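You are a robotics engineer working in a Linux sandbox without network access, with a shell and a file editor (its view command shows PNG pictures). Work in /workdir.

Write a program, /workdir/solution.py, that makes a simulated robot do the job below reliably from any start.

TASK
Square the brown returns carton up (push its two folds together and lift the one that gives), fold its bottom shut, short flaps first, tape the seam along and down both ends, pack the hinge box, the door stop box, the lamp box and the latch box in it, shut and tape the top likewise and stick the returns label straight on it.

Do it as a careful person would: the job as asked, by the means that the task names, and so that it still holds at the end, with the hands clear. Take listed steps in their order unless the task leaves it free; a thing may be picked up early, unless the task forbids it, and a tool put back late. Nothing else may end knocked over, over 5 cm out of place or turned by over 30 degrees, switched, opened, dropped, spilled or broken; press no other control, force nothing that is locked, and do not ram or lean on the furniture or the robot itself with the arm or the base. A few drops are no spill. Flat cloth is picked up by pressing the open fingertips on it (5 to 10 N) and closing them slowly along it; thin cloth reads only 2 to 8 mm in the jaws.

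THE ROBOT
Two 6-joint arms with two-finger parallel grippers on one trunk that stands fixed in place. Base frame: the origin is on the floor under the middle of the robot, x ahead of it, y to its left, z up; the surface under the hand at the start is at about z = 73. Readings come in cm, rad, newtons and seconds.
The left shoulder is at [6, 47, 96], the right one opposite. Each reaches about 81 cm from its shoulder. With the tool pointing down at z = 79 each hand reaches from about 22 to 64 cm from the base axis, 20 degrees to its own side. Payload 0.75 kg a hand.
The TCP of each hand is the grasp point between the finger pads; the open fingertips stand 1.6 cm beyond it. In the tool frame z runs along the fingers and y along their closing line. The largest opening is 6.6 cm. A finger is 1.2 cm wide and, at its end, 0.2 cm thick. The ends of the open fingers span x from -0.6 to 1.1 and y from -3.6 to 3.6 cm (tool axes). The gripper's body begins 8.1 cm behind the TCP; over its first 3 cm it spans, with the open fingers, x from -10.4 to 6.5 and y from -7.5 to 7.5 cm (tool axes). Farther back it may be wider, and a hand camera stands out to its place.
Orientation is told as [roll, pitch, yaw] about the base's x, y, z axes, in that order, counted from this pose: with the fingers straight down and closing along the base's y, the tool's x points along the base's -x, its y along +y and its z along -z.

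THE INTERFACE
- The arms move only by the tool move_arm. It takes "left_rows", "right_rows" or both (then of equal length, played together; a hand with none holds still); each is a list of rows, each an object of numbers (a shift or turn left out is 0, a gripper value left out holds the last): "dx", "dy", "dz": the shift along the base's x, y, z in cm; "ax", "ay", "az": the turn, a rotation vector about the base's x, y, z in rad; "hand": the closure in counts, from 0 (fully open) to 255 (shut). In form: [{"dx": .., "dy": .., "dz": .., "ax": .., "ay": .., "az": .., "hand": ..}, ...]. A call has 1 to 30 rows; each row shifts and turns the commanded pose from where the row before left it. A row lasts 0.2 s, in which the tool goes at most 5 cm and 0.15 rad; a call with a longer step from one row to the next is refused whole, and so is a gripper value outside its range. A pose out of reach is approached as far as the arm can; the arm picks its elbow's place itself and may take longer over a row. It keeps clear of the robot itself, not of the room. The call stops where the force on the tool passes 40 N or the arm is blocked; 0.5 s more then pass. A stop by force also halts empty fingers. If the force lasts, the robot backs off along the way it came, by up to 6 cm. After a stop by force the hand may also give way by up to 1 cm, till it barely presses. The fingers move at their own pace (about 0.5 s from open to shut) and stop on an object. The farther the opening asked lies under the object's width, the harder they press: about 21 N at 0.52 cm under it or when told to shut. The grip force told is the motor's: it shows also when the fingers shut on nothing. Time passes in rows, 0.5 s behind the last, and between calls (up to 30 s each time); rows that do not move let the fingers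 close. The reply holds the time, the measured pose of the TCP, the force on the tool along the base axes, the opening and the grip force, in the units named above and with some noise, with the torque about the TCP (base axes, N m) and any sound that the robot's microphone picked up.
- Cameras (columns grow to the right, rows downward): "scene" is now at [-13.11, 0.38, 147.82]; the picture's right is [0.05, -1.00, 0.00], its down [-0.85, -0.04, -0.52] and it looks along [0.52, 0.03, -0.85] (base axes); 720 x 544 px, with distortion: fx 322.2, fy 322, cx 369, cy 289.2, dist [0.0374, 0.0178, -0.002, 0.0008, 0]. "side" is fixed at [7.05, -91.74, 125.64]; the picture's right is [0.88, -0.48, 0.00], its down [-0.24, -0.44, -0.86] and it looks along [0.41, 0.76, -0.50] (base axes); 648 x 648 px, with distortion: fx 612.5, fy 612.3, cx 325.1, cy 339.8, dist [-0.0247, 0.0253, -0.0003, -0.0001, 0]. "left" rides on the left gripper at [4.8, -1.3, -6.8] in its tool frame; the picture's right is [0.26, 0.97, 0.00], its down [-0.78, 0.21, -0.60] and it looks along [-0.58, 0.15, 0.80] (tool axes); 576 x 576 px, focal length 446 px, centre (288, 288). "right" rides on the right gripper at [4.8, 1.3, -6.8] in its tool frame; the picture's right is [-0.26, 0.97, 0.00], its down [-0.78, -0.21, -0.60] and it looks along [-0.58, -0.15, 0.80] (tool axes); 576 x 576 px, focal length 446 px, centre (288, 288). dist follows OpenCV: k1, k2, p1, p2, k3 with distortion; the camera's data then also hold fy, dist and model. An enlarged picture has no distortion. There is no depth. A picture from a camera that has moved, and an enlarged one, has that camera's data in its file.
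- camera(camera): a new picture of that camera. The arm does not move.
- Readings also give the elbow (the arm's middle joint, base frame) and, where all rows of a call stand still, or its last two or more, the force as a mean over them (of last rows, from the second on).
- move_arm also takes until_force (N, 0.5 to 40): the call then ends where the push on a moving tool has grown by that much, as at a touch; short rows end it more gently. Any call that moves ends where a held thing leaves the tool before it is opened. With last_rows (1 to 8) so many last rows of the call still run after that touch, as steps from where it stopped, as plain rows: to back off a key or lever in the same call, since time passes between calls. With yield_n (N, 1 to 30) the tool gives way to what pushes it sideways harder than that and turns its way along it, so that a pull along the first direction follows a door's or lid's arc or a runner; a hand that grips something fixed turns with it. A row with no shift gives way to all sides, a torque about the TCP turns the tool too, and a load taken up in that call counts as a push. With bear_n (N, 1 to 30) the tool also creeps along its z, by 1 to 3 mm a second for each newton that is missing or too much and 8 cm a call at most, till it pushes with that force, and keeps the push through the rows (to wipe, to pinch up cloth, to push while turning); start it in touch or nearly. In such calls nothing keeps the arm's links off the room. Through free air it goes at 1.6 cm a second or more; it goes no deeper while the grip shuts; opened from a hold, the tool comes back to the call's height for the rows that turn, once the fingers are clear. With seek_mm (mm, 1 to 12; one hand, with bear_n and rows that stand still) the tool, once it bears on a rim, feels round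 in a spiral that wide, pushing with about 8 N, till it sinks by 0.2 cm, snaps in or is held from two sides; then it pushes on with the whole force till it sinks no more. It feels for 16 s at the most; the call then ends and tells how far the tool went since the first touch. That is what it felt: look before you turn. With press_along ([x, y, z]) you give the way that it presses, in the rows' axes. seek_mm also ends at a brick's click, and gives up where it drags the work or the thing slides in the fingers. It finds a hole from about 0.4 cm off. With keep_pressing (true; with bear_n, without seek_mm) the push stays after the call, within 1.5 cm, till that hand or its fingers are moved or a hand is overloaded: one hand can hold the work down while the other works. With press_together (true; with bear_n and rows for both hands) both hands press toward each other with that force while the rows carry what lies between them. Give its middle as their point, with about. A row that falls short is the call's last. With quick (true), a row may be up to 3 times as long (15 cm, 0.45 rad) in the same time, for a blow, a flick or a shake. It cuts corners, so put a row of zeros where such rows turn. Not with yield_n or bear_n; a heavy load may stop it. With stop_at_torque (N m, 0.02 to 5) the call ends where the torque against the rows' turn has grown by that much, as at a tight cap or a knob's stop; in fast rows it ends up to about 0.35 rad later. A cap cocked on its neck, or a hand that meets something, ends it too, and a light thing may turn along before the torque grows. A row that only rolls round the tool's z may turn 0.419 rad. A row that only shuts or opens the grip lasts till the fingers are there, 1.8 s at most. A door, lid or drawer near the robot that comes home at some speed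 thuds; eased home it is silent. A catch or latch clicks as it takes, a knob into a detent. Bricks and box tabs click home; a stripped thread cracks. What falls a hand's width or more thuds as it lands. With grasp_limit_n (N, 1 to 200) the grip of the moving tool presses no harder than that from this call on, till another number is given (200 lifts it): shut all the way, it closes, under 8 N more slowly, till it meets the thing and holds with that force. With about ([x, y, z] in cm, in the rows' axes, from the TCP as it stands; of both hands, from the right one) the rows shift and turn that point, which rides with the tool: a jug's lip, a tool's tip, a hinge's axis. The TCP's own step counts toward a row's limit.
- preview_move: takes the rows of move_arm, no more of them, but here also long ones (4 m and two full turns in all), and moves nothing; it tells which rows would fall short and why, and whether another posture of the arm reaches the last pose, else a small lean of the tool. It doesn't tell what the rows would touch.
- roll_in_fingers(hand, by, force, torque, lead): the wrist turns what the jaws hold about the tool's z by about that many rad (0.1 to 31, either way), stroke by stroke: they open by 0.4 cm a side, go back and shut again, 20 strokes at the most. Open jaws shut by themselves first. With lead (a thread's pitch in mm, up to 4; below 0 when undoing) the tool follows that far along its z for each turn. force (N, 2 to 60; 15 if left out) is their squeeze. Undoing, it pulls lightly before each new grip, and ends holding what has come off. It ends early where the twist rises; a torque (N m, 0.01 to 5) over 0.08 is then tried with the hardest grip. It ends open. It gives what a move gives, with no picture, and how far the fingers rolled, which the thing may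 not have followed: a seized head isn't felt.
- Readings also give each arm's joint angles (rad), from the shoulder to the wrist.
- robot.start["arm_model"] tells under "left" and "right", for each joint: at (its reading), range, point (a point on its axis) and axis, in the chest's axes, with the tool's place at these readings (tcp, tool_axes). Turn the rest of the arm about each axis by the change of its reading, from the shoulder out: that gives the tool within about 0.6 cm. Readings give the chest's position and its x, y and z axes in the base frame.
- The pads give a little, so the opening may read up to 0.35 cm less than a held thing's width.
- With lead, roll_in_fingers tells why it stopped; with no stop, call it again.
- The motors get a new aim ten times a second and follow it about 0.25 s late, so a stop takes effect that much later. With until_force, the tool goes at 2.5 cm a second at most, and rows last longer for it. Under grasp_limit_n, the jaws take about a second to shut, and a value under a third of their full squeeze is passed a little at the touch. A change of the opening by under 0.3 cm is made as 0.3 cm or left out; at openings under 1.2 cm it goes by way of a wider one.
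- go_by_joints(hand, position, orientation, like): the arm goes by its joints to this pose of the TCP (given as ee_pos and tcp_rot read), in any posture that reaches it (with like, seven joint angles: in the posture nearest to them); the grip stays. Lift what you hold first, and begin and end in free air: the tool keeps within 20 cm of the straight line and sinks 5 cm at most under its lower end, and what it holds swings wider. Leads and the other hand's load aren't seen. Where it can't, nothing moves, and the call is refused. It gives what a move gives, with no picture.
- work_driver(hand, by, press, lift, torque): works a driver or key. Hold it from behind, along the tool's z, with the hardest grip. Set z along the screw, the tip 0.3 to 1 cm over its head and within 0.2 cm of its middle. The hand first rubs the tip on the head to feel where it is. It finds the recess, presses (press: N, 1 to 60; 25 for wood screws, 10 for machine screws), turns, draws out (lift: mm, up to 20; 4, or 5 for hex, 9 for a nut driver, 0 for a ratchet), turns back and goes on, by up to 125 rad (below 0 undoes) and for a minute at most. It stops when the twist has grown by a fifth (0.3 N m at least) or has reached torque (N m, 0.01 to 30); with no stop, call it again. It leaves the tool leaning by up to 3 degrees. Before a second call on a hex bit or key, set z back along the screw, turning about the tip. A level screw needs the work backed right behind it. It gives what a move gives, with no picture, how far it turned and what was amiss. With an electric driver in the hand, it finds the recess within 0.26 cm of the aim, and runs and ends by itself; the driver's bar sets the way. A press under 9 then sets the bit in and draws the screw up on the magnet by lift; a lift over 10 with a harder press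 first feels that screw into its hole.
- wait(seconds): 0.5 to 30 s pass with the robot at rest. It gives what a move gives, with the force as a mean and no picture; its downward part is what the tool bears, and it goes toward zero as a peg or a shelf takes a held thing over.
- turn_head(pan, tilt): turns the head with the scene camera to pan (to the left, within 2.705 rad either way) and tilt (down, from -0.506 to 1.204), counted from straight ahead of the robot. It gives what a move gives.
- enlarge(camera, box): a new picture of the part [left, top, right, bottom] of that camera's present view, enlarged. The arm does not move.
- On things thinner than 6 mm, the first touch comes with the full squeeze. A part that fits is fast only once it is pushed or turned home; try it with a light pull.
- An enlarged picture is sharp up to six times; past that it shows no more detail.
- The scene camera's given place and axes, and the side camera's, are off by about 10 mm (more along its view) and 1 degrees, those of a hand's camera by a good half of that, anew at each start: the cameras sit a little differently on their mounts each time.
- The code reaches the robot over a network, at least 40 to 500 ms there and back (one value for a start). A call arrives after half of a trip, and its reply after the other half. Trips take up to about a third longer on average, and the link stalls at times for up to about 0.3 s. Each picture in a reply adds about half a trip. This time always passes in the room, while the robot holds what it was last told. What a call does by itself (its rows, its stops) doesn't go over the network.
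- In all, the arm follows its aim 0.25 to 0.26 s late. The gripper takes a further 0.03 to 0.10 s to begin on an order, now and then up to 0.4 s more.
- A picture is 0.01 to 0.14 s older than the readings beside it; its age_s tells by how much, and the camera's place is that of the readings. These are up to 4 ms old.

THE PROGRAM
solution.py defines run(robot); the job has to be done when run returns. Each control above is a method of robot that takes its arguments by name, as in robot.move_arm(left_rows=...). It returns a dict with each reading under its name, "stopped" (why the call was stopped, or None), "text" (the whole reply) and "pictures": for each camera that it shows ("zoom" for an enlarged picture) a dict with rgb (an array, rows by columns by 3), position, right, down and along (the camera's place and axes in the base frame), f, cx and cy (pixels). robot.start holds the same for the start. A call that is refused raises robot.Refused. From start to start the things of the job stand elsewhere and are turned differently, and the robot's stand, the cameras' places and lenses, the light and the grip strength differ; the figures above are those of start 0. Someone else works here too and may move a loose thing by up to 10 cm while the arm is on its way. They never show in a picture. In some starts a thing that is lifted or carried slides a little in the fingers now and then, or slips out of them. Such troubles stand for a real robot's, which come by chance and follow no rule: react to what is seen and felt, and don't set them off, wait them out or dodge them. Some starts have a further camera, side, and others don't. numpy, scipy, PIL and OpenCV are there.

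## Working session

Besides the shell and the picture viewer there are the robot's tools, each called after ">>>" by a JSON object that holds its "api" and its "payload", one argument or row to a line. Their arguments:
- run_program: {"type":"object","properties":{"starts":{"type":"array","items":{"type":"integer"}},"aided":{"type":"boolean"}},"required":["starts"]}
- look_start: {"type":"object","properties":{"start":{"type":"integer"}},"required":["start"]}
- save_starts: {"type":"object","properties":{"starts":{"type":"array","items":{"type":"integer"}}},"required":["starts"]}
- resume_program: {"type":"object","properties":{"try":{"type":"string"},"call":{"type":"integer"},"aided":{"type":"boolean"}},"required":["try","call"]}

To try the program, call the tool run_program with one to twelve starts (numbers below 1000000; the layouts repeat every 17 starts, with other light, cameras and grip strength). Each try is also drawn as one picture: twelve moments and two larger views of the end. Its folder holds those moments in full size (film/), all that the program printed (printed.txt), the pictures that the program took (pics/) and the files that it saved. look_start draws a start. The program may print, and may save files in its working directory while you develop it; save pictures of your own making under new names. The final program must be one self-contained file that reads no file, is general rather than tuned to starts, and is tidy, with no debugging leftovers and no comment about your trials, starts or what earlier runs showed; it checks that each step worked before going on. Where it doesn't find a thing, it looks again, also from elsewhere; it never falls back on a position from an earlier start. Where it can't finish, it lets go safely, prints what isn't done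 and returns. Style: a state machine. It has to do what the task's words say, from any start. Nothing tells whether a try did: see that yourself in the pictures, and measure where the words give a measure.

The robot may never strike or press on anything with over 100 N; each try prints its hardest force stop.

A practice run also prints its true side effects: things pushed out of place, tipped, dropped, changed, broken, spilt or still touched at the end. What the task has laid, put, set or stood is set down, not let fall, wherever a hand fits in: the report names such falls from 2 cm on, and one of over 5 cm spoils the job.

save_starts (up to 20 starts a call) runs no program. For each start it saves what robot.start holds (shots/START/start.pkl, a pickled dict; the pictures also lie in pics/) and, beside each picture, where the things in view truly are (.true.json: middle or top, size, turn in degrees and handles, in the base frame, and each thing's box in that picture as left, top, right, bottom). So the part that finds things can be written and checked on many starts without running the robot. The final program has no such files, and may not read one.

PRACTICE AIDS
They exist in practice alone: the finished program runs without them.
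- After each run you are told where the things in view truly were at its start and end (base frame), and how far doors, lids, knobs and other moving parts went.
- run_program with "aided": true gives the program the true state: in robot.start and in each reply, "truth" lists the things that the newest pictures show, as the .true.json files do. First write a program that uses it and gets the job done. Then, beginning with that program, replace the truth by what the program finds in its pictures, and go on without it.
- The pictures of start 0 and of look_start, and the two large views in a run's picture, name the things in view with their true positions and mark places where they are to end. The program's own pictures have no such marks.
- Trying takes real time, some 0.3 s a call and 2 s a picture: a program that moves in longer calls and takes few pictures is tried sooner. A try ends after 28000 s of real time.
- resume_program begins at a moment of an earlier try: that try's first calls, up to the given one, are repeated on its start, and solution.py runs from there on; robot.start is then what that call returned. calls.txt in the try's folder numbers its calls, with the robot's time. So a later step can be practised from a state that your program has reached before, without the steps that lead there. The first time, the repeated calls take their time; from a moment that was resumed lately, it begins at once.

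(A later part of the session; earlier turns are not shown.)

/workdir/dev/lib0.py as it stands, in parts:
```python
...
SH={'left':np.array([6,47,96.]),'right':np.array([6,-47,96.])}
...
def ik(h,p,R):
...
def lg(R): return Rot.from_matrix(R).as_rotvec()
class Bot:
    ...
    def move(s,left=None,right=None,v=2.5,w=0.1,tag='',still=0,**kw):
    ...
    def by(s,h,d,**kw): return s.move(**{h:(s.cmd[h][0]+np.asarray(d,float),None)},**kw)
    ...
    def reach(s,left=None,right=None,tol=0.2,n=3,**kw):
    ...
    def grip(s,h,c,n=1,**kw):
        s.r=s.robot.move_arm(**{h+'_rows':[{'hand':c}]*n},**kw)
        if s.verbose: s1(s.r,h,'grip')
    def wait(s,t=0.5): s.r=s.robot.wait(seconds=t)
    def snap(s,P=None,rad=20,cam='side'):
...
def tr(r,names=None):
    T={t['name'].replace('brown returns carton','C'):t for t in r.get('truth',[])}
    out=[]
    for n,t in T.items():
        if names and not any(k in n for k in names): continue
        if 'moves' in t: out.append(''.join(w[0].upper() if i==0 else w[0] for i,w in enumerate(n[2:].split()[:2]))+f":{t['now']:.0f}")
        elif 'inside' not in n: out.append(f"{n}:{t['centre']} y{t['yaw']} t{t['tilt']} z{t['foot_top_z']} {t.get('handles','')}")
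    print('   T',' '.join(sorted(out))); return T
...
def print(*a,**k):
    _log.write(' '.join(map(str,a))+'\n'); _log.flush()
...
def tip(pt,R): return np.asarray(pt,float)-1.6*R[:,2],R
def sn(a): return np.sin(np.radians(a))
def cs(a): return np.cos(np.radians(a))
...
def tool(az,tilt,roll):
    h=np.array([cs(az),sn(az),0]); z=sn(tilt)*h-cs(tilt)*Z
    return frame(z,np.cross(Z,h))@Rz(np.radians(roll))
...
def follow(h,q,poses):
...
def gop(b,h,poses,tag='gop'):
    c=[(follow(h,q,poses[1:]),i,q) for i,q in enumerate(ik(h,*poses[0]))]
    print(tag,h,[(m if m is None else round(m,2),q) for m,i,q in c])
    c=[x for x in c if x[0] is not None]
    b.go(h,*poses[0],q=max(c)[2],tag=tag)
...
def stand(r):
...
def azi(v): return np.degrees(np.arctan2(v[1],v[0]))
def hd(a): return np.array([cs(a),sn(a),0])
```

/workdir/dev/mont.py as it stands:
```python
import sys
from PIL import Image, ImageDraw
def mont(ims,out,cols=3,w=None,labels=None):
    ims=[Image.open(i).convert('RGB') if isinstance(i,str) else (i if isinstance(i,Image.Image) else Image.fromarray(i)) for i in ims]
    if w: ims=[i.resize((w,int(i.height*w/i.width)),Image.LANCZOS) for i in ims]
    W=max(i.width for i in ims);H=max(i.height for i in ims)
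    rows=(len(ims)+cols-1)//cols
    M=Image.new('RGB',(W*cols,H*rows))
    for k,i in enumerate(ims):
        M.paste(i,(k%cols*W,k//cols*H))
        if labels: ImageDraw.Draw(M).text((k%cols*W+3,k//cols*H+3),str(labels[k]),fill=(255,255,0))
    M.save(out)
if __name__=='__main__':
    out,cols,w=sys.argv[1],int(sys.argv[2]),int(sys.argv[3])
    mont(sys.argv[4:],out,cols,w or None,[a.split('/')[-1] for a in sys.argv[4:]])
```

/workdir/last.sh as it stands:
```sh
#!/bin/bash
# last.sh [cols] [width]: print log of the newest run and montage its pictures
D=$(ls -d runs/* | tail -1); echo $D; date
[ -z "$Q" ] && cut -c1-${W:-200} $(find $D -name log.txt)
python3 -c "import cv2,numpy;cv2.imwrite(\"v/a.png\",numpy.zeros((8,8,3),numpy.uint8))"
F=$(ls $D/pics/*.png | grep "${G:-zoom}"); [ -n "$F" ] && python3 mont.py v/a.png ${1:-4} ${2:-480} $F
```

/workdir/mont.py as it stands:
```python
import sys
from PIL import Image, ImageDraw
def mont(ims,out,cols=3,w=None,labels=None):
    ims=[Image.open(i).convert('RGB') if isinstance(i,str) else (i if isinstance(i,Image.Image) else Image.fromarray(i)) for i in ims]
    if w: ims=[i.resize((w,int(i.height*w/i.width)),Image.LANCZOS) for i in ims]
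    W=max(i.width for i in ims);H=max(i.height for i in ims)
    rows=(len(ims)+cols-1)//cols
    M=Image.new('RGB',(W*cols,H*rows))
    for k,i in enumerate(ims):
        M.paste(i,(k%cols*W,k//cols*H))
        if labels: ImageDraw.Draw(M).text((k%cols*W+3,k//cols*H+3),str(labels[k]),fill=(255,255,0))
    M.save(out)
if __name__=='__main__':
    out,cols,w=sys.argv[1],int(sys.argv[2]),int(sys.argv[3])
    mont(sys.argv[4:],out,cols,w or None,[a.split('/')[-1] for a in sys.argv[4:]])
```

```bash
cd /workdir; ./last.sh 4 450
```

```text
runs/033_start14
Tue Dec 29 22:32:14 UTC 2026
grip t=144.8 r p[33.07, -12.93, 104.2] r[-0.281, 0.031, 0.426] F[-0.1, -3.2, -2.6] T[0.04, 0.01, -0.08] w0.0 g23.2 
 t=149.3 r p[47.22, -17.63, 106.51] r[0.052, -0.553, 2.007] F[-10.9, -4.6, -5.1] T[-0.05, -0.02, -0.11] w0.0 g22.6 
 t=151.7 l p[29.36, -20.83, 103.83] r[0.014, -1.014, -1.105] F[-3.6, 14.3, -4.1] T[-0.07, -0.01, 0.03] w6.59 g0.1 
 reach1 [-0.1  -0.02  0.1 ] t=153.7 l p[28.57, -20.99, 98.05] r[0.019, -1.03, -1.113] F[0.8, -2.8, 2.9] T[0.17, 0.01, 0.05] w6.59 g0.2 
 reach1 [ 0.02 -0.06  0.14] t=153.7 r p[46.83, -17.73, 99.93] r[0.055, -0.56, 2.01] F[7.4, 3.6, 1.9] T[-0.01, 0.08, 0.0] w0.0 g22.7 
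 reach2 [-0.12 -0.06  0.01] t=156.7 l p[29.62, -20.49, 97.96] r[0.017, -0.993, -1.13] F[-3.8, 5.9, -2.5] T[-0.1, -0.02, -0.04] w6.59 g0.1 
 reach2 [ 0.06 -0.04  0.04] t=156.7 r p[45.8, -18.24, 99.83] r[0.061, -0.559, 2.007] F[9.8, 5.0, 1.0] T[-0.03, 0.06, 0.0] w0.0 g22.4 
   T Bb:-3 Bw:92 C:[29.4, -28.3, 86.7] y-64.0 t90 z[81.6, 91.7]  Fb:1 Ft:1 Lb:84 Lt:-1 Lw:88 Rb:75 Rw:88
 t=158.2 l p[27.78, -21.13, 97.95] r[0.0, -0.989, -1.155] F[-7.0, -2.3, -3.5] T[0.07, 0.03, -0.13] w6.59 g0.0 
 t=158.2 r p[41.23, -21.23, 99.79] r[-0.007, -0.564, 2.021] F[15.6, 5.1, 11.3] T[-0.32, 0.18, 0.21] w0.0 g23.0 
   T Bb:11 Bt:-4 Bw:90 C:[26.2, -29.3, 86.6] y-71.0 t90 z[81.6, 91.7]  Fb:8 Lb:80 Lt:-1 Lw:90 Rb:75 Rw:90
 t=159.5 r p[40.59, -22.0, 96.0] r[-0.024, -0.569, 2.003] F[15.5, 3.6, 13.2] T[-0.32, 0.9, 0.11] w0.0 g22.1 
   T Bb:12 Bt:-5 Bw:90 C:[24.0, -29.7, 86.6] y-77.0 t90 z[81.6, 91.7]  Fb:8 Lb:80 Lt:-1 Lw:90 Rb:75 Rw:90
 t=160.3 r p[40.56, -22.02, 95.36] r[-0.021, -0.571, 1.999] F[15.4, 3.8, 13.7] T[-0.3, 0.9, 0.13] w0.0 g22.0 
   T Bb:12 Bt:-5 Bw:90 C:[23.9, -29.8, 86.6] y-77.0 t90 z[81.6, 91.7]  Fb:8 Lb:80 Lt:-1 Lw:90 Rb:75 Rw:90
 t=161.8 l p[25.63, -21.72, 97.86] r[-0.023, -1.017, -1.222] F[-3.0, 9.6, -1.0] T[-0.12, -0.01, -0.06] w6.59 g0.1 row 3 (left hand): the arm was blocked (hand on something outsid
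    ! ['stops so far: 1']
   T Bb:11 Bt:-1 Bw:90 C:[23.7, -29.7, 86.6] y-77.0 t90 z[81.6, 91.7]  Fb:4 Lb:80 Lt:-1 Lw:90 Rb:76 Rw:90
 t=163.6 l p[26.44, -21.33, 97.63] r[-0.063, -1.025, -1.328] F[-2.9, 6.6, -0.6] T[-0.08, -0.02, -0.04] w6.59 g0.1 row 6 (left hand): the arm was blocked (hand on something outsid
    ! ['stops so far: 2']
   T Bb:10 Bt:-0 Bw:90 C:[23.9, -28.9, 86.6] y-84.0 t90 z[81.6, 91.7]  Fb:4 Lb:79 Lt:-1 Lw:90 Rb:75 Rw:90
 t=164.4 l p[26.38, -21.39, 97.67] r[-0.066, -1.033, -1.325] F[-0.2, -3.4, 2.4] T[0.17, 0.09, -0.04] w6.59 g0.0 
    ! ['stops so far: 2']
   T Bb:10 Bt:-0 Bw:90 C:[23.9, -29.0, 86.7] y-84.0 t90 z[81.6, 91.7]  Fb:4 Lb:79 Lt:-1 Lw:90 Rb:75 Rw:90
 t=165.7 r p[41.6, -24.86, 100.24] r[-0.007, -0.569, 1.96] F[0.9, -0.4, -4.5] T[0.05, -0.1, -0.01] w0.0 g22.3 
    ! ['stops so far: 2']
   T Bb:3 Bw:92 C:[24.1, -29.0, 86.6] y-87.0 t90 z[81.6, 91.7]  Fb:2 Ft:-0 Lb:79 Lt:-1 Lw:88 Rb:75 Rw:88
```

View /workdir/v/a.png

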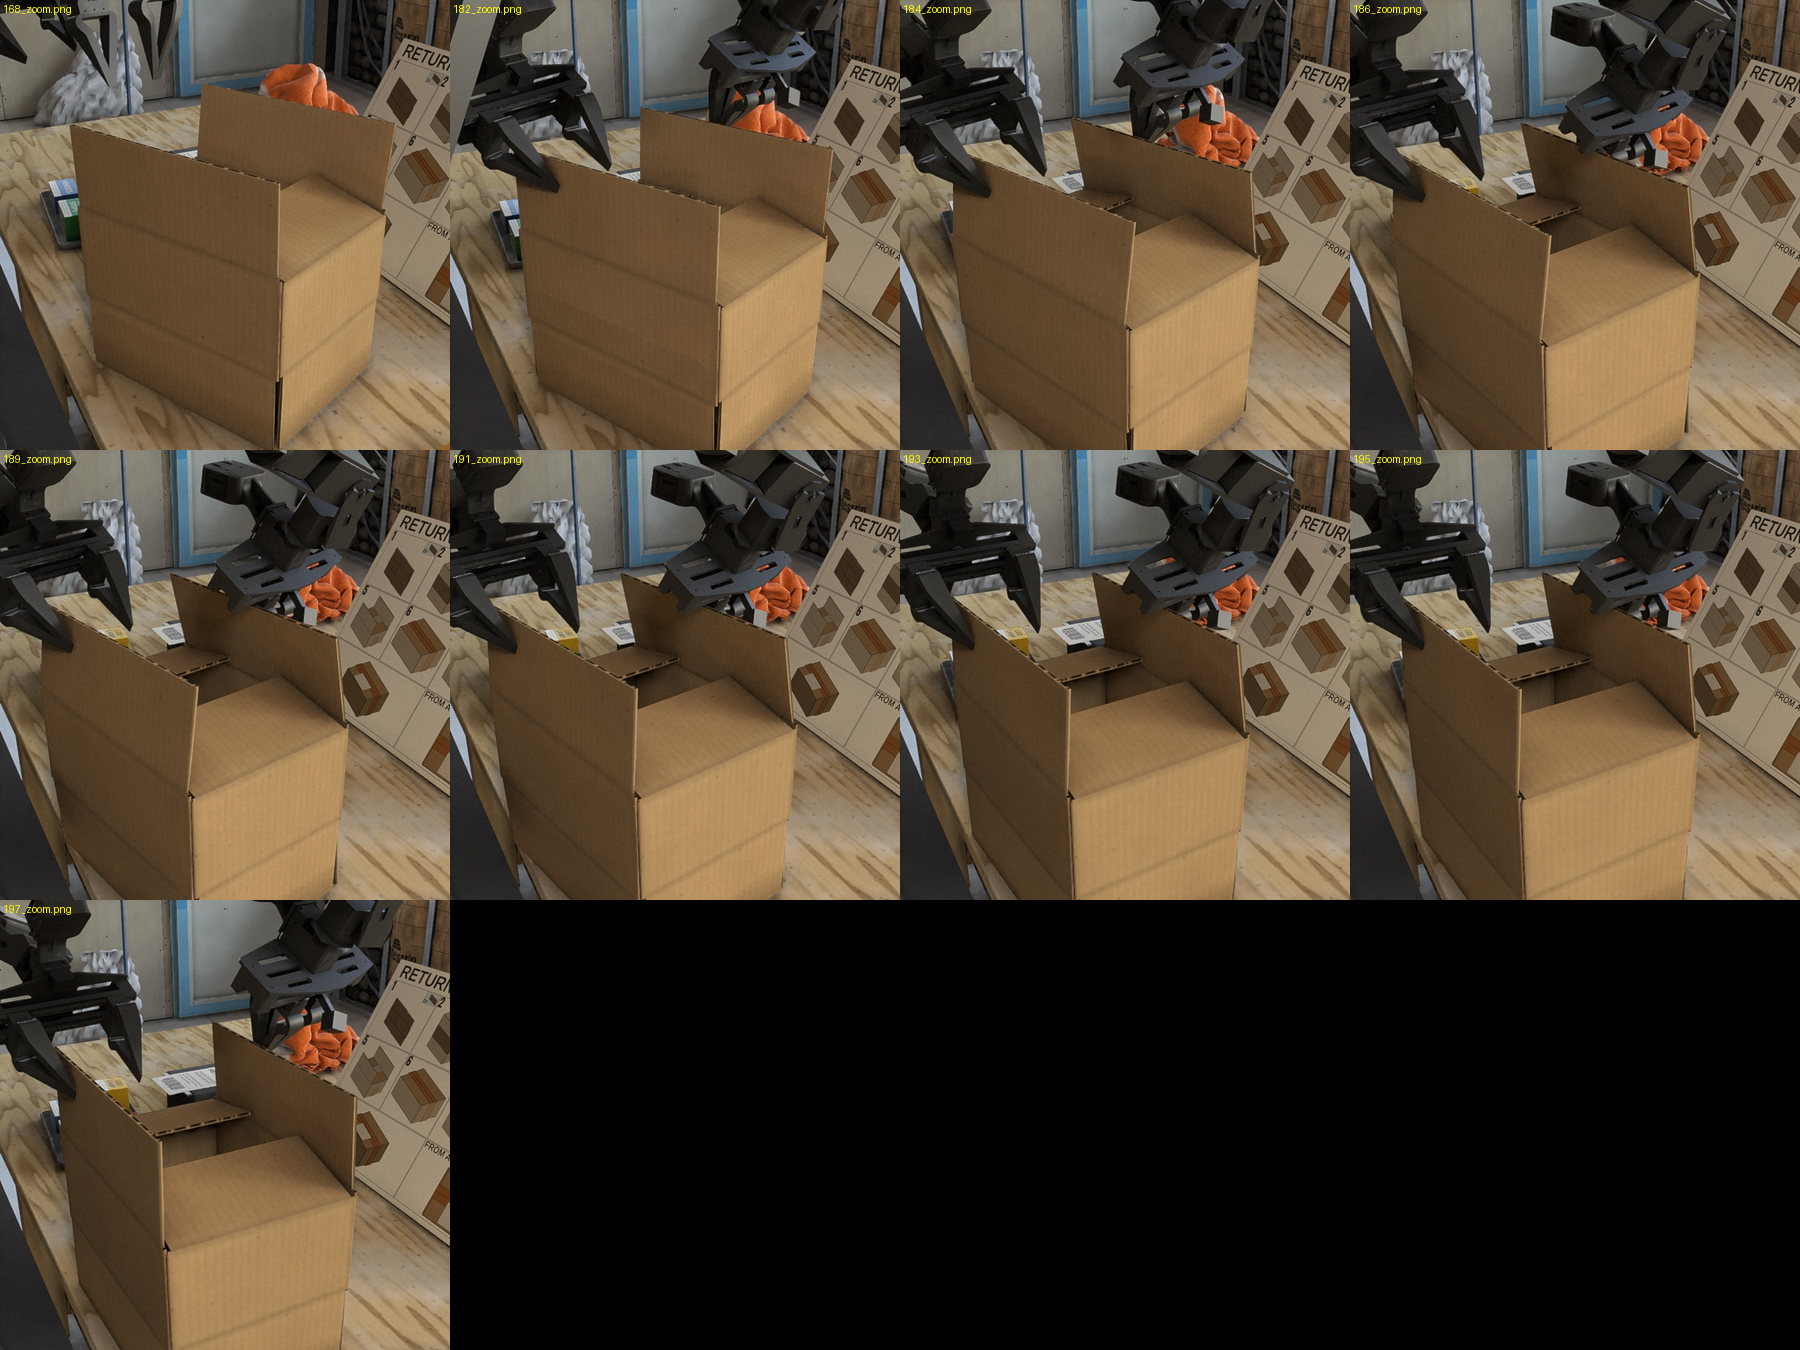

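```bash
cd /workdir
sed -n '/^def run/,$p' runs/030_start14/solution.py; head -12 runs/030_start14/log.txt | cut -c1-200; cat > dev/e1.py <<'E'
def run(robot):
    b=Bot(robot); b.snap()
    for h,s in(('left',-1),('right',1)):
        L,A,R_,B,th,e,m=stand(robot.camera(camera='scene')); Cc=(L+R_)/2
        R=tool(azi(-s*e),50,0); cp=R@[1.43,0,-.79]
        def ep(a,dz=0): return Cc+s*(12-8.5*sn(a))*e+(91.25+8.5*cs(a)+dz)*Z-cp,R
        if np.linalg.norm(lg(R@b.cmd[h][1].T))>1: gop(b,h,[ep(0,5),ep(0),ep(90)])
        b.reach(**{h:ep(0,2.5)}); o=b.cmd[h][0]-ep(0,2.5)[0]
        b.move(**{h:(ep(0,-1.5)[0]+o,None)},v=.3,until_force=4,tag='touch'); tr(b.snap(Cc+92*Z,22),['C'])
        o=b.cmd[h][0]-ep(0)[0]; print(o)
        for aa in((10,20),(30,40,50),(60,70,80,90,100)):
            b.move(**{h:[(ep(a,-.3)[0]+o,None) for a in aa]},v=1); tr(b.snap(Cc+92*Z,22),['C'])
        if s>0: b.by(h,[0,0,14]); tr(b.snap(Cc+92*Z,22),['C'])
    L,A,R_,B,th,e,m=stand(robot.camera(camera='scene')); Cc=(L+R_)/2; s=1
    def pin(x,z,t=5): return tip(Cc-s*(11.83-x)*-e+(91.25+z)*Z,tool(azi(-s*e),t,90))
    gop(b,'right',[pin(-2,12),pin(1,5),pin(1,-2.8)])
    b.reach(right=pin(1.3,5)); o=b.cmd['right'][0]-pin(1.3,5)[0]
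    P=lambda x,z:(pin(x,z)[0]+o,None)
    b.move(right=P(1.3,-2.5),v=1.5); tr(b.snap(Cc+90*Z,22),['C'])
    b.move(right=P(0.3,-2.5))
    for g in(190,220):
        b.grip('right',g); tr(b.snap(Cc+90*Z,22),['C'])
    b.grip('right',0)
    b.move(right=P(0.3,12),v=4); tr(b.snap(Cc+90*Z,22),['C'])
    for t in(1,2,4,8,16):
        b.wait(t); tr(robot.camera(camera='scene'),['C'])
E
cat dev/lib0.py dev/e1.py > solution.py
```

```text
def run(robot):
    b=Bot(robot); b.snap()
    L,A,R_,B,th,e,m=stand(robot.camera(camera='scene'))
    Cc=(L+R_)/2
    def arc(s,a,r=6.8,back=0): return tip(Cc-s*12*e+91.25*Z+r*(sn(a)*s*e+cs(a)*Z)+(.5+back)*(-cs(a)*s*e+sn(a)*Z)+s*e*(2.2 if s<0 else 1.2)*min(1,a/15,(130-a)/70),tool(azi(s*e),58 if s>0 else 45,0))
    b.by('right',[0,-8,-3])
    gop(b,'right',[arc(-1,0,9,12),arc(-1,0),arc(-1,45),arc(-1,90)])
    b.move(left=arc(1,0,6.3,4),right=arc(-1,0,6.3,4))
    b.reach(left=arc(1,0),right=arc(-1,0))
    for aa in((10,25,40,55,70),(80,90),(100,110),(120,125)):
        s=b.move(left=[arc(1,a) for a in aa],right=[arc(-1,a) for a in aa],v=4); tr(b.snap(Cc+90*Z,22),['C'])
        if s: return
    b.move(left=arc(1,0,9,2),right=arc(-1,0,9,2),v=1); tr(b.snap(Cc+90*Z,22),['C'])
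 t=99.5 r p[41.46, -53.54, 108.09] r[-0.541, -0.023, 2.283] F[1.2, -0.5, 2.1] T[-0.02, 0.04, -0.1] w6.59 g0.0 
gop right [(np.float64(0.28), array([-0.29,  0.52,  1.17,  0.62,  1.95, -2.19]))]
gop t=101.0 r p[47.84, -48.48, 100.61] r[0.019, -0.792, 1.962] F[-9.4, 3.1, -1.3] T[-0.03, -0.08, 0.0] w6.59 g0.1 
 t=102.3 l p[30.65, -7.87, 98.72] r[-0.009, -1.013, -1.15] F[-2.5, 7.3, -0.4] T[-0.08, -0.08, -0.06] w6.59 g0.1 
 t=102.3 r p[45.08, -41.32, 97.58] r[0.042, -0.792, 1.955] F[8.8, -1.5, -1.1] T[-0.04, -0.01, 0.08] w6.59 g0.2 
 reach2 [-0.1  -0.21 -0.08] t=105.6 l p[32.27, -12.31, 98.82] r[-0.019, -1.011, -1.141] F[-2.1, 2.1, -0.5] T[-0.03, 0.04, 0.03] w6.59 g0.0 
 reach2 [-0.02 -0.03  0.16] t=105.6 r p[43.31, -37.34, 99.34] r[0.054, -0.794, 1.944] F[-0.9, 0.2, -3.6] T[-0.09, -0.12, 0.04] w6.59 g0.0 
 t=107.1 l p[35.2, -18.78, 95.65] r[-0.016, -1.016, -1.147] F[-6.4, 14.6, 3.7] T[0.15, 0.02, 0.14] w6.59 g0.1 
 t=107.1 r p[40.41, -30.38, 95.04] r[0.016, -0.775, 1.942] F[4.7, -4.1, 4.8] T[-0.07, -0.01, -0.09] w6.59 g0.0 
   T Bb:-7 Bw:94 C:[30.0, -27.7, 86.6] y-61.0 t90 z[81.6, 91.7]  Fb:-4 Lb:65 Lt:-1 Lw:86 Rb:71 Rt:1 Rw:86
 t=108.3 l p[35.63, -19.2, 94.01] r[-0.019, -1.038, -1.142] F[0.2, -1.9, 6.2] T[0.04, 0.12, -0.01] w6.59 g0.1 
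 t=108.3 r p[40.16, -29.94, 93.11] r[0.0, -0.784, 1.965] F[2.1, -2.7, 6.1] T[0.0, 0.1, 0.0] w6.59 g0.1 
```

>>> {"api": "resume_program", "payload": {
  "try": "028_start14",
  "call": 80,
  "aided": true
}}

```text
start 14: the program crashed; ended at 94 s after 2 calls; force stops 0; side effects: none; picture: runs/034_start14/film.png
truly, at the start (base frame, cm): brown returns carton middle [42.0, -11.8, 73.2], turned -90.0 degrees; hinge box middle [32.9, 24.1, 74.9], turned -95.0 degrees; brown returns carton inside top [37.5, -11.8, 81.8], turned -90.0 degrees; door stop box middle [31.9, 13.9, 75.4], turned -95.0 degrees; lamp box middle [40.7, 23.3, 76.3], turned -95.0 degrees; latch box middle [39.9, 13.1, 75.1], turned -95.0 degrees; returns label middle [51.9, 15.7, 80.5], turned -90.0 degrees; brown returns carton left bottom flap middle [33.0, -8.3, 73.9], turned to 0.0 degrees (shut 90.0, open 0.0); brown returns carton front bottom flap middle [32.6, -11.8, 73.2], turned to 0.0 degrees (shut 90.0, open 0.0); brown returns carton left wall middle [42.0, -8.3, 73.9], turned to 2.0 degrees (shut 90.0, open 0.0); brown returns carton back bottom flap middle [32.6, -28.8, 74.2], turned to 0.0 degrees (shut 90.0, open 0.0); brown returns carton back wall middle [42.0, -28.8, 74.2], turned to 178.0 degrees (shut 90.0, open 0.0); brown returns carton left top flap middle [51.0, -8.3, 73.9], turned to 0.0 degrees (shut 90.0, open 0.0); brown returns carton front top flap middle [51.4, -11.8, 73.2], turned to 0.0 degrees (shut 90.0, open 0.0); brown returns carton right bottom flap middle [33.0, -32.3, 73.5], turned to -0.0 degrees (shut 90.0, open 0.0); spares tray middle [36.4, 18.5, 73.6], turned -95.0 degrees
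truly, at the end (base frame, cm): brown returns carton middle [30.0, -28.4, 86.6], turned -66.0 degrees; hinge box middle [32.9, 24.1, 74.9], turned -95.0 degrees; brown returns carton inside top [38.0, -24.9, 91.1], turned -66.0 degrees; door stop box middle [31.9, 13.9, 75.4], turned -95.0 degrees; lamp box middle [40.7, 23.3, 76.3], turned -95.0 degrees; latch box middle [39.9, 13.1, 75.1], turned -95.0 degrees; returns label middle [51.9, 15.7, 80.5], turned -90.0 degrees; brown returns carton left bottom flap middle [33.1, -13.6, 95.6], turned to 0.5 degrees (shut 90.0, open 0.0); brown returns carton right bottom flap middle [42.8, -35.9, 95.6], turned to 0.0 degrees (shut 90.0, open 0.0); brown returns carton left wall middle [33.0, -13.6, 86.6], turned to 91.0 degrees (shut 90.0, open 0.0); brown returns carton left top flap middle [33.0, -13.5, 77.7], turned to -1.3 degrees (shut 90.0, open 0.0); brown returns carton front bottom flap middle [30.0, -28.4, 96.0], turned to 0.4 degrees (shut 90.0, open 0.0); brown returns carton right wall middle [42.8, -35.9, 86.6], turned to 91.0 degrees (shut 90.0, open 0.0); brown returns carton back bottom flap middle [46.1, -21.0, 96.0], turned to -4.7 degrees (shut 90.0, open 0.0); spares tray middle [36.4, 18.5, 73.6], turned -95.0 degrees; brown returns carton back wall middle [45.8, -21.2, 86.6], turned to 89.0 degrees (shut 90.0, open 0.0)
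truly, parts that move: brown returns carton left bottom flap turns from 90 (shut) to 0 (open) degrees: 0 at the start, 0 to 0.5 on the way, 0.5 at the end; brown returns carton front bottom flap turns from 90 (shut) to 0 (open) degrees: 0 at the start, 0 to 0.4 on the way, 0.4 at the end; brown returns carton left wall turns from 90 (shut) to 0 (open) degrees: 2 at the start, 2 to 128.2 on the way, 91 at the end; brown returns carton back bottom flap turns from 90 (shut) to 0 (open) degrees: 0 at the start, -4.7 to 2 on the way, -4.7 at the end; brown returns carton back wall turns from 90 (shut) to 0 (open) degrees: 178 at the start, 51.8 to 178 on the way, 89 at the end; brown returns carton left top flap turns from 90 (shut) to 0 (open) degrees: 0 at the start, -1.3 to 0 on the way, -1.3 at the end; brown returns carton front top flap turns from 90 (shut) to 0 (open) degrees: 0 at the start, 0 to 0.2 on the way, 0.2 at the end; brown returns carton right bottom flap turns from 90 (shut) to 0 (open) degrees: -0 at the start, -0 to -0 on the way, 0 at the end
Traceback (most recent call last):
  File "solution.py", line 206, in run
    if np.linalg.norm(lg(R@b.cmd[h][1].T))>1: gop(b,h,[ep(0,5),ep(0),ep(90)])
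                                              ~~~^^^^^^^^^^^^^^^^^^^^^^^^^^^^
  File "solution.py", line 185, in gop
    b.go(h,*poses[0],q=max(c)[2],tag=tag)
                       ~~~^^^
ValueError: max() iterable argument is empty
```

```bash
cd /workdir; ./last.sh 5 380
```

```text
runs/034_start14
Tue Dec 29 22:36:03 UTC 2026
gop left [(None, array([ 1.15,  0.65,  0.86,  0.01,  0.76, -0.02]))]
```

View /workdir/v/a.png

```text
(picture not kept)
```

```bash
cd /workdir; cat > dev/t1.py <<'E'
from geo import *
Cc=np.array([38,-24.9,0]); e=hd(-66); m=hd(24)
for h,s,T in(('left',-1,56),('left',-1,58),('right',1,50)):
    R=tool(azi(-s*e),T,0); cp=R@[1.43,0,-.79]
    def ep(a,dz=0): return Cc+s*(12-8.5*sn(a))*e+(91.25+8.5*cs(a)+dz)*Z-cp,R
    print(h,T,[(len(ik(h,*p)),round(np.linalg.norm(p[0]-20*R[:,2]-SH[h]),1)) for p in(ep(0,5),ep(0),ep(45),ep(90))],[follow(h,q,[ep(0),ep(45),ep(90)]) for q in ik(h,*ep(0,5))])
s=1
for t in(5,10,15):
    def pin(x,z): return tip(Cc+s*(11.83-x)*e+(91.25+z)*Z,tool(azi(-s*e),t,90))
    print(t,[follow('right',q,[pin(1,5),pin(1,-2.8)]) for q in ik('right',*pin(-2,12))])
E
python3 dev/t1.py
```

```text
left 56 [(1, np.float64(55.6)), (1, np.float64(53.9)), (1, np.float64(59.1)), (1, np.float64(60.5))] [np.float64(0.020508556219682506)]
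left 58 [(1, np.float64(55.0)), (1, np.float64(53.4)), (1, np.float64(58.6)), (1, np.float64(60.0))] [np.float64(0.09209248367659284)]
right 50 [(2, np.float64(48.0)), (2, np.float64(45.9)), (2, np.float64(42.9)), (2, np.float64(40.5))] [np.float64(0.43290657769474583), np.float64(0.07290657769474573)]
5 [np.float64(0.6546799269835673)]
10 [np.float64(0.632007714414274), np.float64(0.07731669848127654)]
15 [np.float64(0.6060769936356494), np.float64(0.15842452251328742)]
```

```bash
cd /workdir; python3 - <<'E'
s=open('dev/e1.py').read()
s=s.replace("R=tool(azi(-s*e),50,0)","R=tool(azi(-s*e),50 if s>0 else 58,0)")
s=s.replace("if np.linalg.norm(lg(R@b.cmd[h][1].T))>1: gop(b,h,[ep(0,5),ep(0),ep(90)])","if s>0: b.by(h,[0,-6,0])\n        gop(b,h,[(ep(0,5)[0]+s*5*e,R),ep(0),ep(90)])")
s=s.replace("(60,70,80,90,100))","(60,70,80,90,100 if s>0 else 90))")
s=s.replace("tr(b.snap(Cc+92*Z,22),['C'])\n    L,A","tr(b.snap(Cc+92*Z,22),['C'])\n        else: b.move(left=[ep(40,2),(ep(0,3)[0]-8*e,R)]); tr(b.snap(Cc+92*Z,22),['C'])\n    L,A")
open('dev/e1.py','w').write(s)
E
cat dev/lib0.py dev/e1.py > solution.py; cat dev/e1.py | head -16
```

```text
def run(robot):
    b=Bot(robot); b.snap()
    for h,s in(('left',-1),('right',1)):
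        L,A,R_,B,th,e,m=stand(robot.camera(camera='scene')); Cc=(L+R_)/2
        R=tool(azi(-s*e),50 if s>0 else 58,0); cp=R@[1.43,0,-.79]
        def ep(a,dz=0): return Cc+s*(12-8.5*sn(a))*e+(91.25+8.5*cs(a)+dz)*Z-cp,R
        if s>0: b.by(h,[0,-6,0])
        gop(b,h,[(ep(0,5)[0]+s*5*e,R),ep(0),ep(90)])
        b.reach(**{h:ep(0,2.5)}); o=b.cmd[h][0]-ep(0,2.5)[0]
        b.move(**{h:(ep(0,-1.5)[0]+o,None)},v=.3,until_force=4,tag='touch'); tr(b.snap(Cc+92*Z,22),['C'])
        o=b.cmd[h][0]-ep(0)[0]; print(o)
        for aa in((10,20),(30,40,50),(60,70,80,90,100 if s>0 else 90)):
            b.move(**{h:[(ep(a,-.3)[0]+o,None) for a in aa]},v=1); tr(b.snap(Cc+92*Z,22),['C'])
        if s>0: b.by(h,[0,0,14]); tr(b.snap(Cc+92*Z,22),['C'])
        else: b.move(left=[ep(40,2),(ep(0,3)[0]-8*e,R)]); tr(b.snap(Cc+92*Z,22),['C'])
    L,A,R_,B,th,e,m=stand(robot.camera(camera='scene')); Cc=(L+R_)/2; s=1
```

>>> {"api": "resume_program", "payload": {
  "try": "028_start14",
  "call": 80,
  "aided": true
}}

```text
start 14: the program ran to its end; ended at 177 s after 59 calls; force stops 0; side effects: none; picture: runs/035_start14/film.png
truly, at the start (base frame, cm): brown returns carton middle [42.0, -11.8, 73.2], turned -90.0 degrees; hinge box middle [32.9, 24.1, 74.9], turned -95.0 degrees; brown returns carton inside top [37.5, -11.8, 81.8], turned -90.0 degrees; door stop box middle [31.9, 13.9, 75.4], turned -95.0 degrees; lamp box middle [40.7, 23.3, 76.3], turned -95.0 degrees; latch box middle [39.9, 13.1, 75.1], turned -95.0 degrees; returns label middle [51.9, 15.7, 80.5], turned -90.0 degrees; brown returns carton left bottom flap middle [33.0, -8.3, 73.9], turned to 0.0 degrees (shut 90.0, open 0.0); brown returns carton front bottom flap middle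 [32.6, -11.8, 73.2], turned to 0.0 degrees (shut 90.0, open 0.0); brown returns carton left wall middle [42.0, -8.3, 73.9], turned to 2.0 degrees (shut 90.0, open 0.0); brown returns carton back bottom flap middle [32.6, -28.8, 74.2], turned to 0.0 degrees (shut 90.0, open 0.0); brown returns carton back wall middle [42.0, -28.8, 74.2], turned to 178.0 degrees (shut 90.0, open 0.0); brown returns carton left top flap middle [51.0, -8.3, 73.9], turned to 0.0 degrees (shut 90.0, open 0.0); brown returns carton front top flap middle [51.4, -11.8, 73.2], turned to 0.0 degrees (shut 90.0, open 0.0); brown returns carton right bottom flap middle [33.0, -32.3, 73.5], turned to -0.0 degrees (shut 90.0, open 0.0); spares tray middle [36.4, 18.5, 73.6], turned -95.0 degrees
truly, at the end (base frame, cm): brown returns carton middle [28.7, -27.5, 86.6], turned -66.0 degrees; hinge box middle [32.9, 24.1, 74.9], turned -95.0 degrees; brown returns carton inside top [36.6, -24.0, 91.1], turned -66.0 degrees; door stop box middle [31.9, 13.9, 75.4], turned -95.0 degrees; lamp box middle [40.7, 23.3, 76.3], turned -95.0 degrees; latch box middle [39.9, 13.1, 75.1], turned -95.0 degrees; returns label middle [51.9, 15.7, 80.5], turned -90.0 degrees; brown returns carton left bottom flap middle [32.9, -15.8, 94.6], turned to 40.6 degrees (shut 90.0, open 0.0); brown returns carton right bottom flap middle [40.2, -31.8, 89.5], turned to 114.5 degrees (shut 90.0, open 0.0); brown returns carton left wall middle [31.9, -13.1, 86.6], turned to 87.5 degrees (shut 90.0, open 0.0); brown returns carton back bottom flap middle [45.3, -20.9, 96.0], turned to -6.3 degrees (shut 90.0, open 0.0); brown returns carton front bottom flap middle [28.6, -27.5, 96.0], turned to -0.5 degrees (shut 90.0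, open 0.0); brown returns carton right wall middle [41.7, -35.5, 86.6], turned to 87.5 degrees (shut 90.0, open 0.0); brown returns carton back wall middle [44.9, -21.1, 86.6], turned to 92.5 degrees (shut 90.0, open 0.0); brown returns carton left top flap middle [31.8, -13.1, 77.7], turned to -1.0 degrees (shut 90.0, open 0.0); brown returns carton right top flap middle [41.6, -35.4, 77.7], turned to 1.0 degrees (shut 90.0, open 0.0)
truly, parts that move: brown returns carton left bottom flap turns from 90 (shut) to 0 (open) degrees: 0 at the start, 0 to 81.6 on the way, 40.6 at the end; brown returns carton front bottom flap turns from 90 (shut) to 0 (open) degrees: 0 at the start, -0.5 to 0.4 on the way, -0.5 at the end; brown returns carton left wall turns from 90 (shut) to 0 (open) degrees: 2 at the start, 2 to 91 on the way, 87.5 at the end; brown returns carton back bottom flap turns from 90 (shut) to 0 (open) degrees: 0 at the start, -6.3 to 0 on the way, -6.3 at the end; brown returns carton back wall turns from 90 (shut) to 0 (open) degrees: 178 at the start, 89 to 178 on the way, 92.5 at the end; brown returns carton left top flap turns from 90 (shut) to 0 (open) degrees: 0 at the start, -1.4 to 0 on the way, -1 at the end; brown returns carton front top flap turns from 90 (shut) to 0 (open) degrees: 0 at the start, 0 to 1.1 on the way, 1.1 at the end; brown returns carton right bottom flap turns from 90 (shut) to 0 (open) degrees: -0 at the start, -0.1 to 155.4 on the way, 114.5 at the end
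```

```bash
cd /workdir; ./last.sh 5 380
```

```text
runs/035_start14
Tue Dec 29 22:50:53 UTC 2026
gop left [(np.float64(0.11), array([ 1.15,  0.37,  1.38,  0.03,  0.37, -0.04]))]
gop t=98.0 l p[31.83, -10.15, 103.99] r[-0.005, -0.979, -1.149] F[-4.2, 8.5, -2.4] T[-0.11, -0.06, 0.06] w6.59 g0.1 
 reach1 [ 0.09 -0.16  0.07] t=99.9 l p[33.77, -15.27, 103.11] r[0.003, -0.979, -1.161] F[-3.9, 10.8, -1.9] T[-0.07, -0.06, -0.09] w6.59 g0.1 
touch t=103.2 l p[33.76, -15.32, 99.89] r[0.0, -0.99, -1.157] F[2.3, -1.2, 2.7] T[0.14, 0.07, -0.01] w6.59 g0.0 
   T Bb:-5 Bw:89 C:[30.0, -28.4, 86.6] y-66.0 t90 z[81.6, 91.7]  Fb:0 Ft:0 Lb:0 Lt:-1 Lw:91 Rb:0 Rw:91
[-0.13 -0.4   0.21]
 t=104.8 l p[34.85, -17.88, 98.92] r[-0.012, -0.995, -1.142] F[-4.5, 11.2, 2.3] T[-0.01, 0.2, -0.03] w6.59 g0.0 
   T Bb:-5 Bw:89 C:[30.0, -28.4, 86.6] y-66.0 t90 z[81.6, 91.7]  Fb:0 Ft:0 Lb:3 Lt:-1 Lw:91 Rb:0 Rw:91
 t=106.6 l p[36.4, -21.42, 98.01] r[-0.021, -1.024, -1.135] F[-3.6, 11.0, 6.3] T[0.07, 0.47, -0.1] w6.58 g0.1 
   T Bb:-5 Bw:90 C:[30.0, -28.4, 86.6] y-66.0 t90 z[81.6, 91.7]  Fb:0 Ft:0 Lb:29 Lt:-1 Lw:90 Rb:0 Rw:90
 t=109.0 l p[37.17, -23.29, 92.39] r[-0.012, -1.016, -1.143] F[2.3, -4.8, 10.7] T[0.93, 0.62, -0.01] w6.59 g0.0 
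   T Bb:-5 Bt:-1 Bw:92 C:[29.4, -26.3, 86.6] y-66.0 t90 z[81.6, 91.7]  Fb:-0 Ft:1 Lb:82 Lw:88 Rb:-0 Rw:88
 t=111.7 l p[30.56, -8.06, 101.56] r[0.004, -0.97, -1.161] F[4.5, -7.9, 0.5] T[0.15, 0.04, -0.06] w6.59 g0.0 
   T Bb:-5 Bw:93 C:[28.9, -24.9, 86.6] y-67.0 t90 z[81.6, 91.7]  Fb:-0 Ft:1 Lb:41 Lt:-1 Lw:87 Rb:-0 Rw:87
 t=113.0 r p[41.35, -51.25, 110.59] r[-0.534, -0.035, 2.283] F[-5.1, 2.4, -3.3] T[-0.02, 0.0, -0.09] w6.59 g0.0 
gop right [(np.float64(0.42), array([-0.07,  0.27,  1.47,  0.77,  1.81, -2.02])), (np.float64(0.06), array([-0.07,  0.27,  1.47, -2.37, -1.81,  1.12]))]
gop t=114.3 r p[42.95, -36.17, 104.6] r[0.026, -0.871, 1.958] F[-8.1, -0.2, -2.8] T[-0.05, -0.1, 0.02] w6.59 g0.1 
 reach2 [-0.06  0.04  0.26] t=117.8 r p[41.12, -31.38, 103.1] r[0.044, -0.876, 1.948] F[-4.7, -0.6, -2.4] T[-0.07, -0.09, -0.04] w6.59 g0.1 
touch t=121.3 r p[41.35, -31.29, 100.11] r[0.014, -0.875, 1.974] F[0.3, 0.0, -0.9] T[-0.06, -0.07, -0.05] w6.59 g0.1 row 14 (right hand): the force on the tool changed by as much as
   T Bb:-5 Bw:93 C:[28.9, -24.9, 86.6] y-67.0 t90 z[81.6, 91.7]  Fb:-0 Lb:41 Lt:-1 Lw:87 Rb:-0 Rt:1 Rw:87
[ 0.17  0.13 -0.23]
 t=122.7 r p[40.31, -28.9, 99.11] r[0.038, -0.871, 1.957] F[7.6, -0.3, -0.4] T[-0.03, -0.02, 0.14] w6.59 g0.1 
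   T Bb:-5 Bt:-1 Bw:93 C:[28.9, -24.9, 86.6] y-67.0 t90 z[81.6, 91.7]  Fb:-0 Lb:41 Lw:87 Rb:0 Rt:1 Rw:87
 t=124.6 r p[39.22, -25.32, 98.11] r[-0.026, -0.878, 1.998] F[5.7, 1.0, 10.2] T[-0.3, -0.42, 0.03] w6.59 g0.1 
   T Bb:-5 Bt:0 Bw:94 C:[28.9, -24.7, 86.6] y-67.0 t90 z[81.6, 91.7]  Fb:-0 Lb:41 Lw:86 Rb:25 Rt:1 Rw:86
 t=127.2 r p[38.05, -23.33, 90.97] r[0.0, -0.873, 1.986] F[1.4, 2.2, 9.1] T[-0.65, -0.11, 0.02] w6.59 g0.1 
   T Bb:-6 Bt:0 Bw:92 C:[29.8, -27.4, 86.7] y-68.0 t90 z[81.6, 91.7]  Fb:-0 Ft:1 Lb:41 Lw:88 Rb:90 Rw:88
 t=129.1 r p[38.09, -23.65, 103.05] r[0.061, -0.875, 1.935] F[-0.6, 0.1, -3.7] T[0.07, -0.06, -0.04] w6.59 g0.1 
   T Bb:-6 Bt:-0 Bw:92 C:[29.4, -27.5, 86.6] y-68.0 t90 z[81.6, 91.7]  Fb:-0 Lb:41 Lt:-1 Lw:88 Rb:45 Rw:88
gop right [(np.float64(0.67), array([ 0.21,  0.08,  1.51,  0.09,  1.56, -0.18]))]
gop t=131.2 r p[42.62, -37.35, 103.27] r[0.101, 0.046, 0.396] F[-0.6, 1.0, -3.9] T[0.04, -0.07, 0.05] w6.59 g0.1 
 reach2 [-0.06  0.19  0.14] t=134.9 r p[41.53, -34.24, 97.98] r[0.087, 0.021, 0.387] F[-6.1, -1.6, -2.5] T[0.04, -0.04, -0.06] w6.59 g0.0 
 t=136.4 r p[41.99, -34.0, 91.39] r[0.087, 0.0, 0.384] F[0.5, 0.2, 7.8] T[0.13, 0.17, -0.04] w6.59 g0.1 
   T Bb:-6 Bt:1 Bw:92 C:[29.4, -27.1, 86.6] y-68.0 t90 z[81.6, 91.7]  Fb:-0 Lb:41 Lw:88 Rb:105 Rt:1 Rw:88
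 t=137.3 r p[42.11, -34.5, 91.22] r[0.091, 0.002, 0.391] F[-2.2, 2.1, 4.9] T[0.14, -0.03, -0.08] w6.59 g0.1 
grip t=139.1 r p[42.19, -34.9, 91.02] r[0.094, 0.011, 0.386] F[-0.5, 0.5, 0.6] T[-0.03, -0.05, -0.03] w1.72 g2.4 row 1 (right hand): the held thing left the tool; the commanded 
   T Bb:-6 Bt:1 Bw:94 C:[28.8, -27.5, 86.6] y-66.0 t90 z[81.6, 91.7]  Fb:-0 Lb:41 Lw:86 Rb:143 Rt:1 Rw:86
grip t=140.5 r p[42.23, -34.92, 91.03] r[0.093, 0.009, 0.387] F[-1.1, -0.8, 0.3] T[0.04, -0.1, -0.06] w1.16 g8.0 row 1 (right hand): the held thing left the tool; the commanded 
   T Bb:-6 Bt:1 Bw:94 C:[28.6, -27.3, 86.6] y-66.0 t90 z[81.6, 91.7]  Fb:-0 Lb:41 Lw:86 Rb:155 Rt:1 Rw:86
grip t=141.7 r p[42.17, -34.9, 91.04] r[0.094, 0.012, 0.386] F[-2.3, -0.1, -0.8] T[-0.01, -0.04, -0.06] w6.57 g0.1 
 t=143.1 r p[42.6, -34.74, 104.7] r[0.1, 0.031, 0.393] F[0.3, -0.1, -3.7] T[0.06, -0.06, 0.04] w6.57 g0.0 
   T Bb:-6 Bw:92 C:[28.7, -27.5, 86.6] y-66.0 t90 z[81.6, 91.7]  Fb:-0 Lb:41 Lt:-1 Lw:88 Rb:114 Rt:1 Rw:88
   T Bb:-6 Bw:92 C:[28.7, -27.5, 86.6] y-66.0 t90 z[81.6, 91.7]  Fb:-0 Lb:41 Lt:-1 Lw:88 Rb:114 Rt:1 Rw:88
   T Bb:-6 Bw:92 C:[28.7, -27.5, 86.6] y-66.0 t90 z[81.6, 91.7]  Fb:-0 Lb:41 Lt:-1 Lw:88 Rb:114 Rt:1 Rw:88
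   T Bb:-6 Bw:92 C:[28.7, -27.5, 86.6] y-66.0 t90 z[81.6, 91.7]  Fb:-0 Lb:41 Lt:-1 Lw:88 Rb:114 Rt:1 Rw:88
   T Bb:-6 Bw:92 C:[28.7, -27.5, 86.6] y-66.0 t90 z[81.6, 91.7]  Fb:-0 Lb:41 Lt:-1 Lw:88 Rb:114 Rt:1 Rw:88
   T Bb:-6 Bw:92 C:[28.7, -27.5, 86.6] y-66.0 t90 z[81.6, 91.7]  Fb:-0 Lb:41 Lt:-1 Lw:88 Rb:114 Rt:1 Rw:88
```

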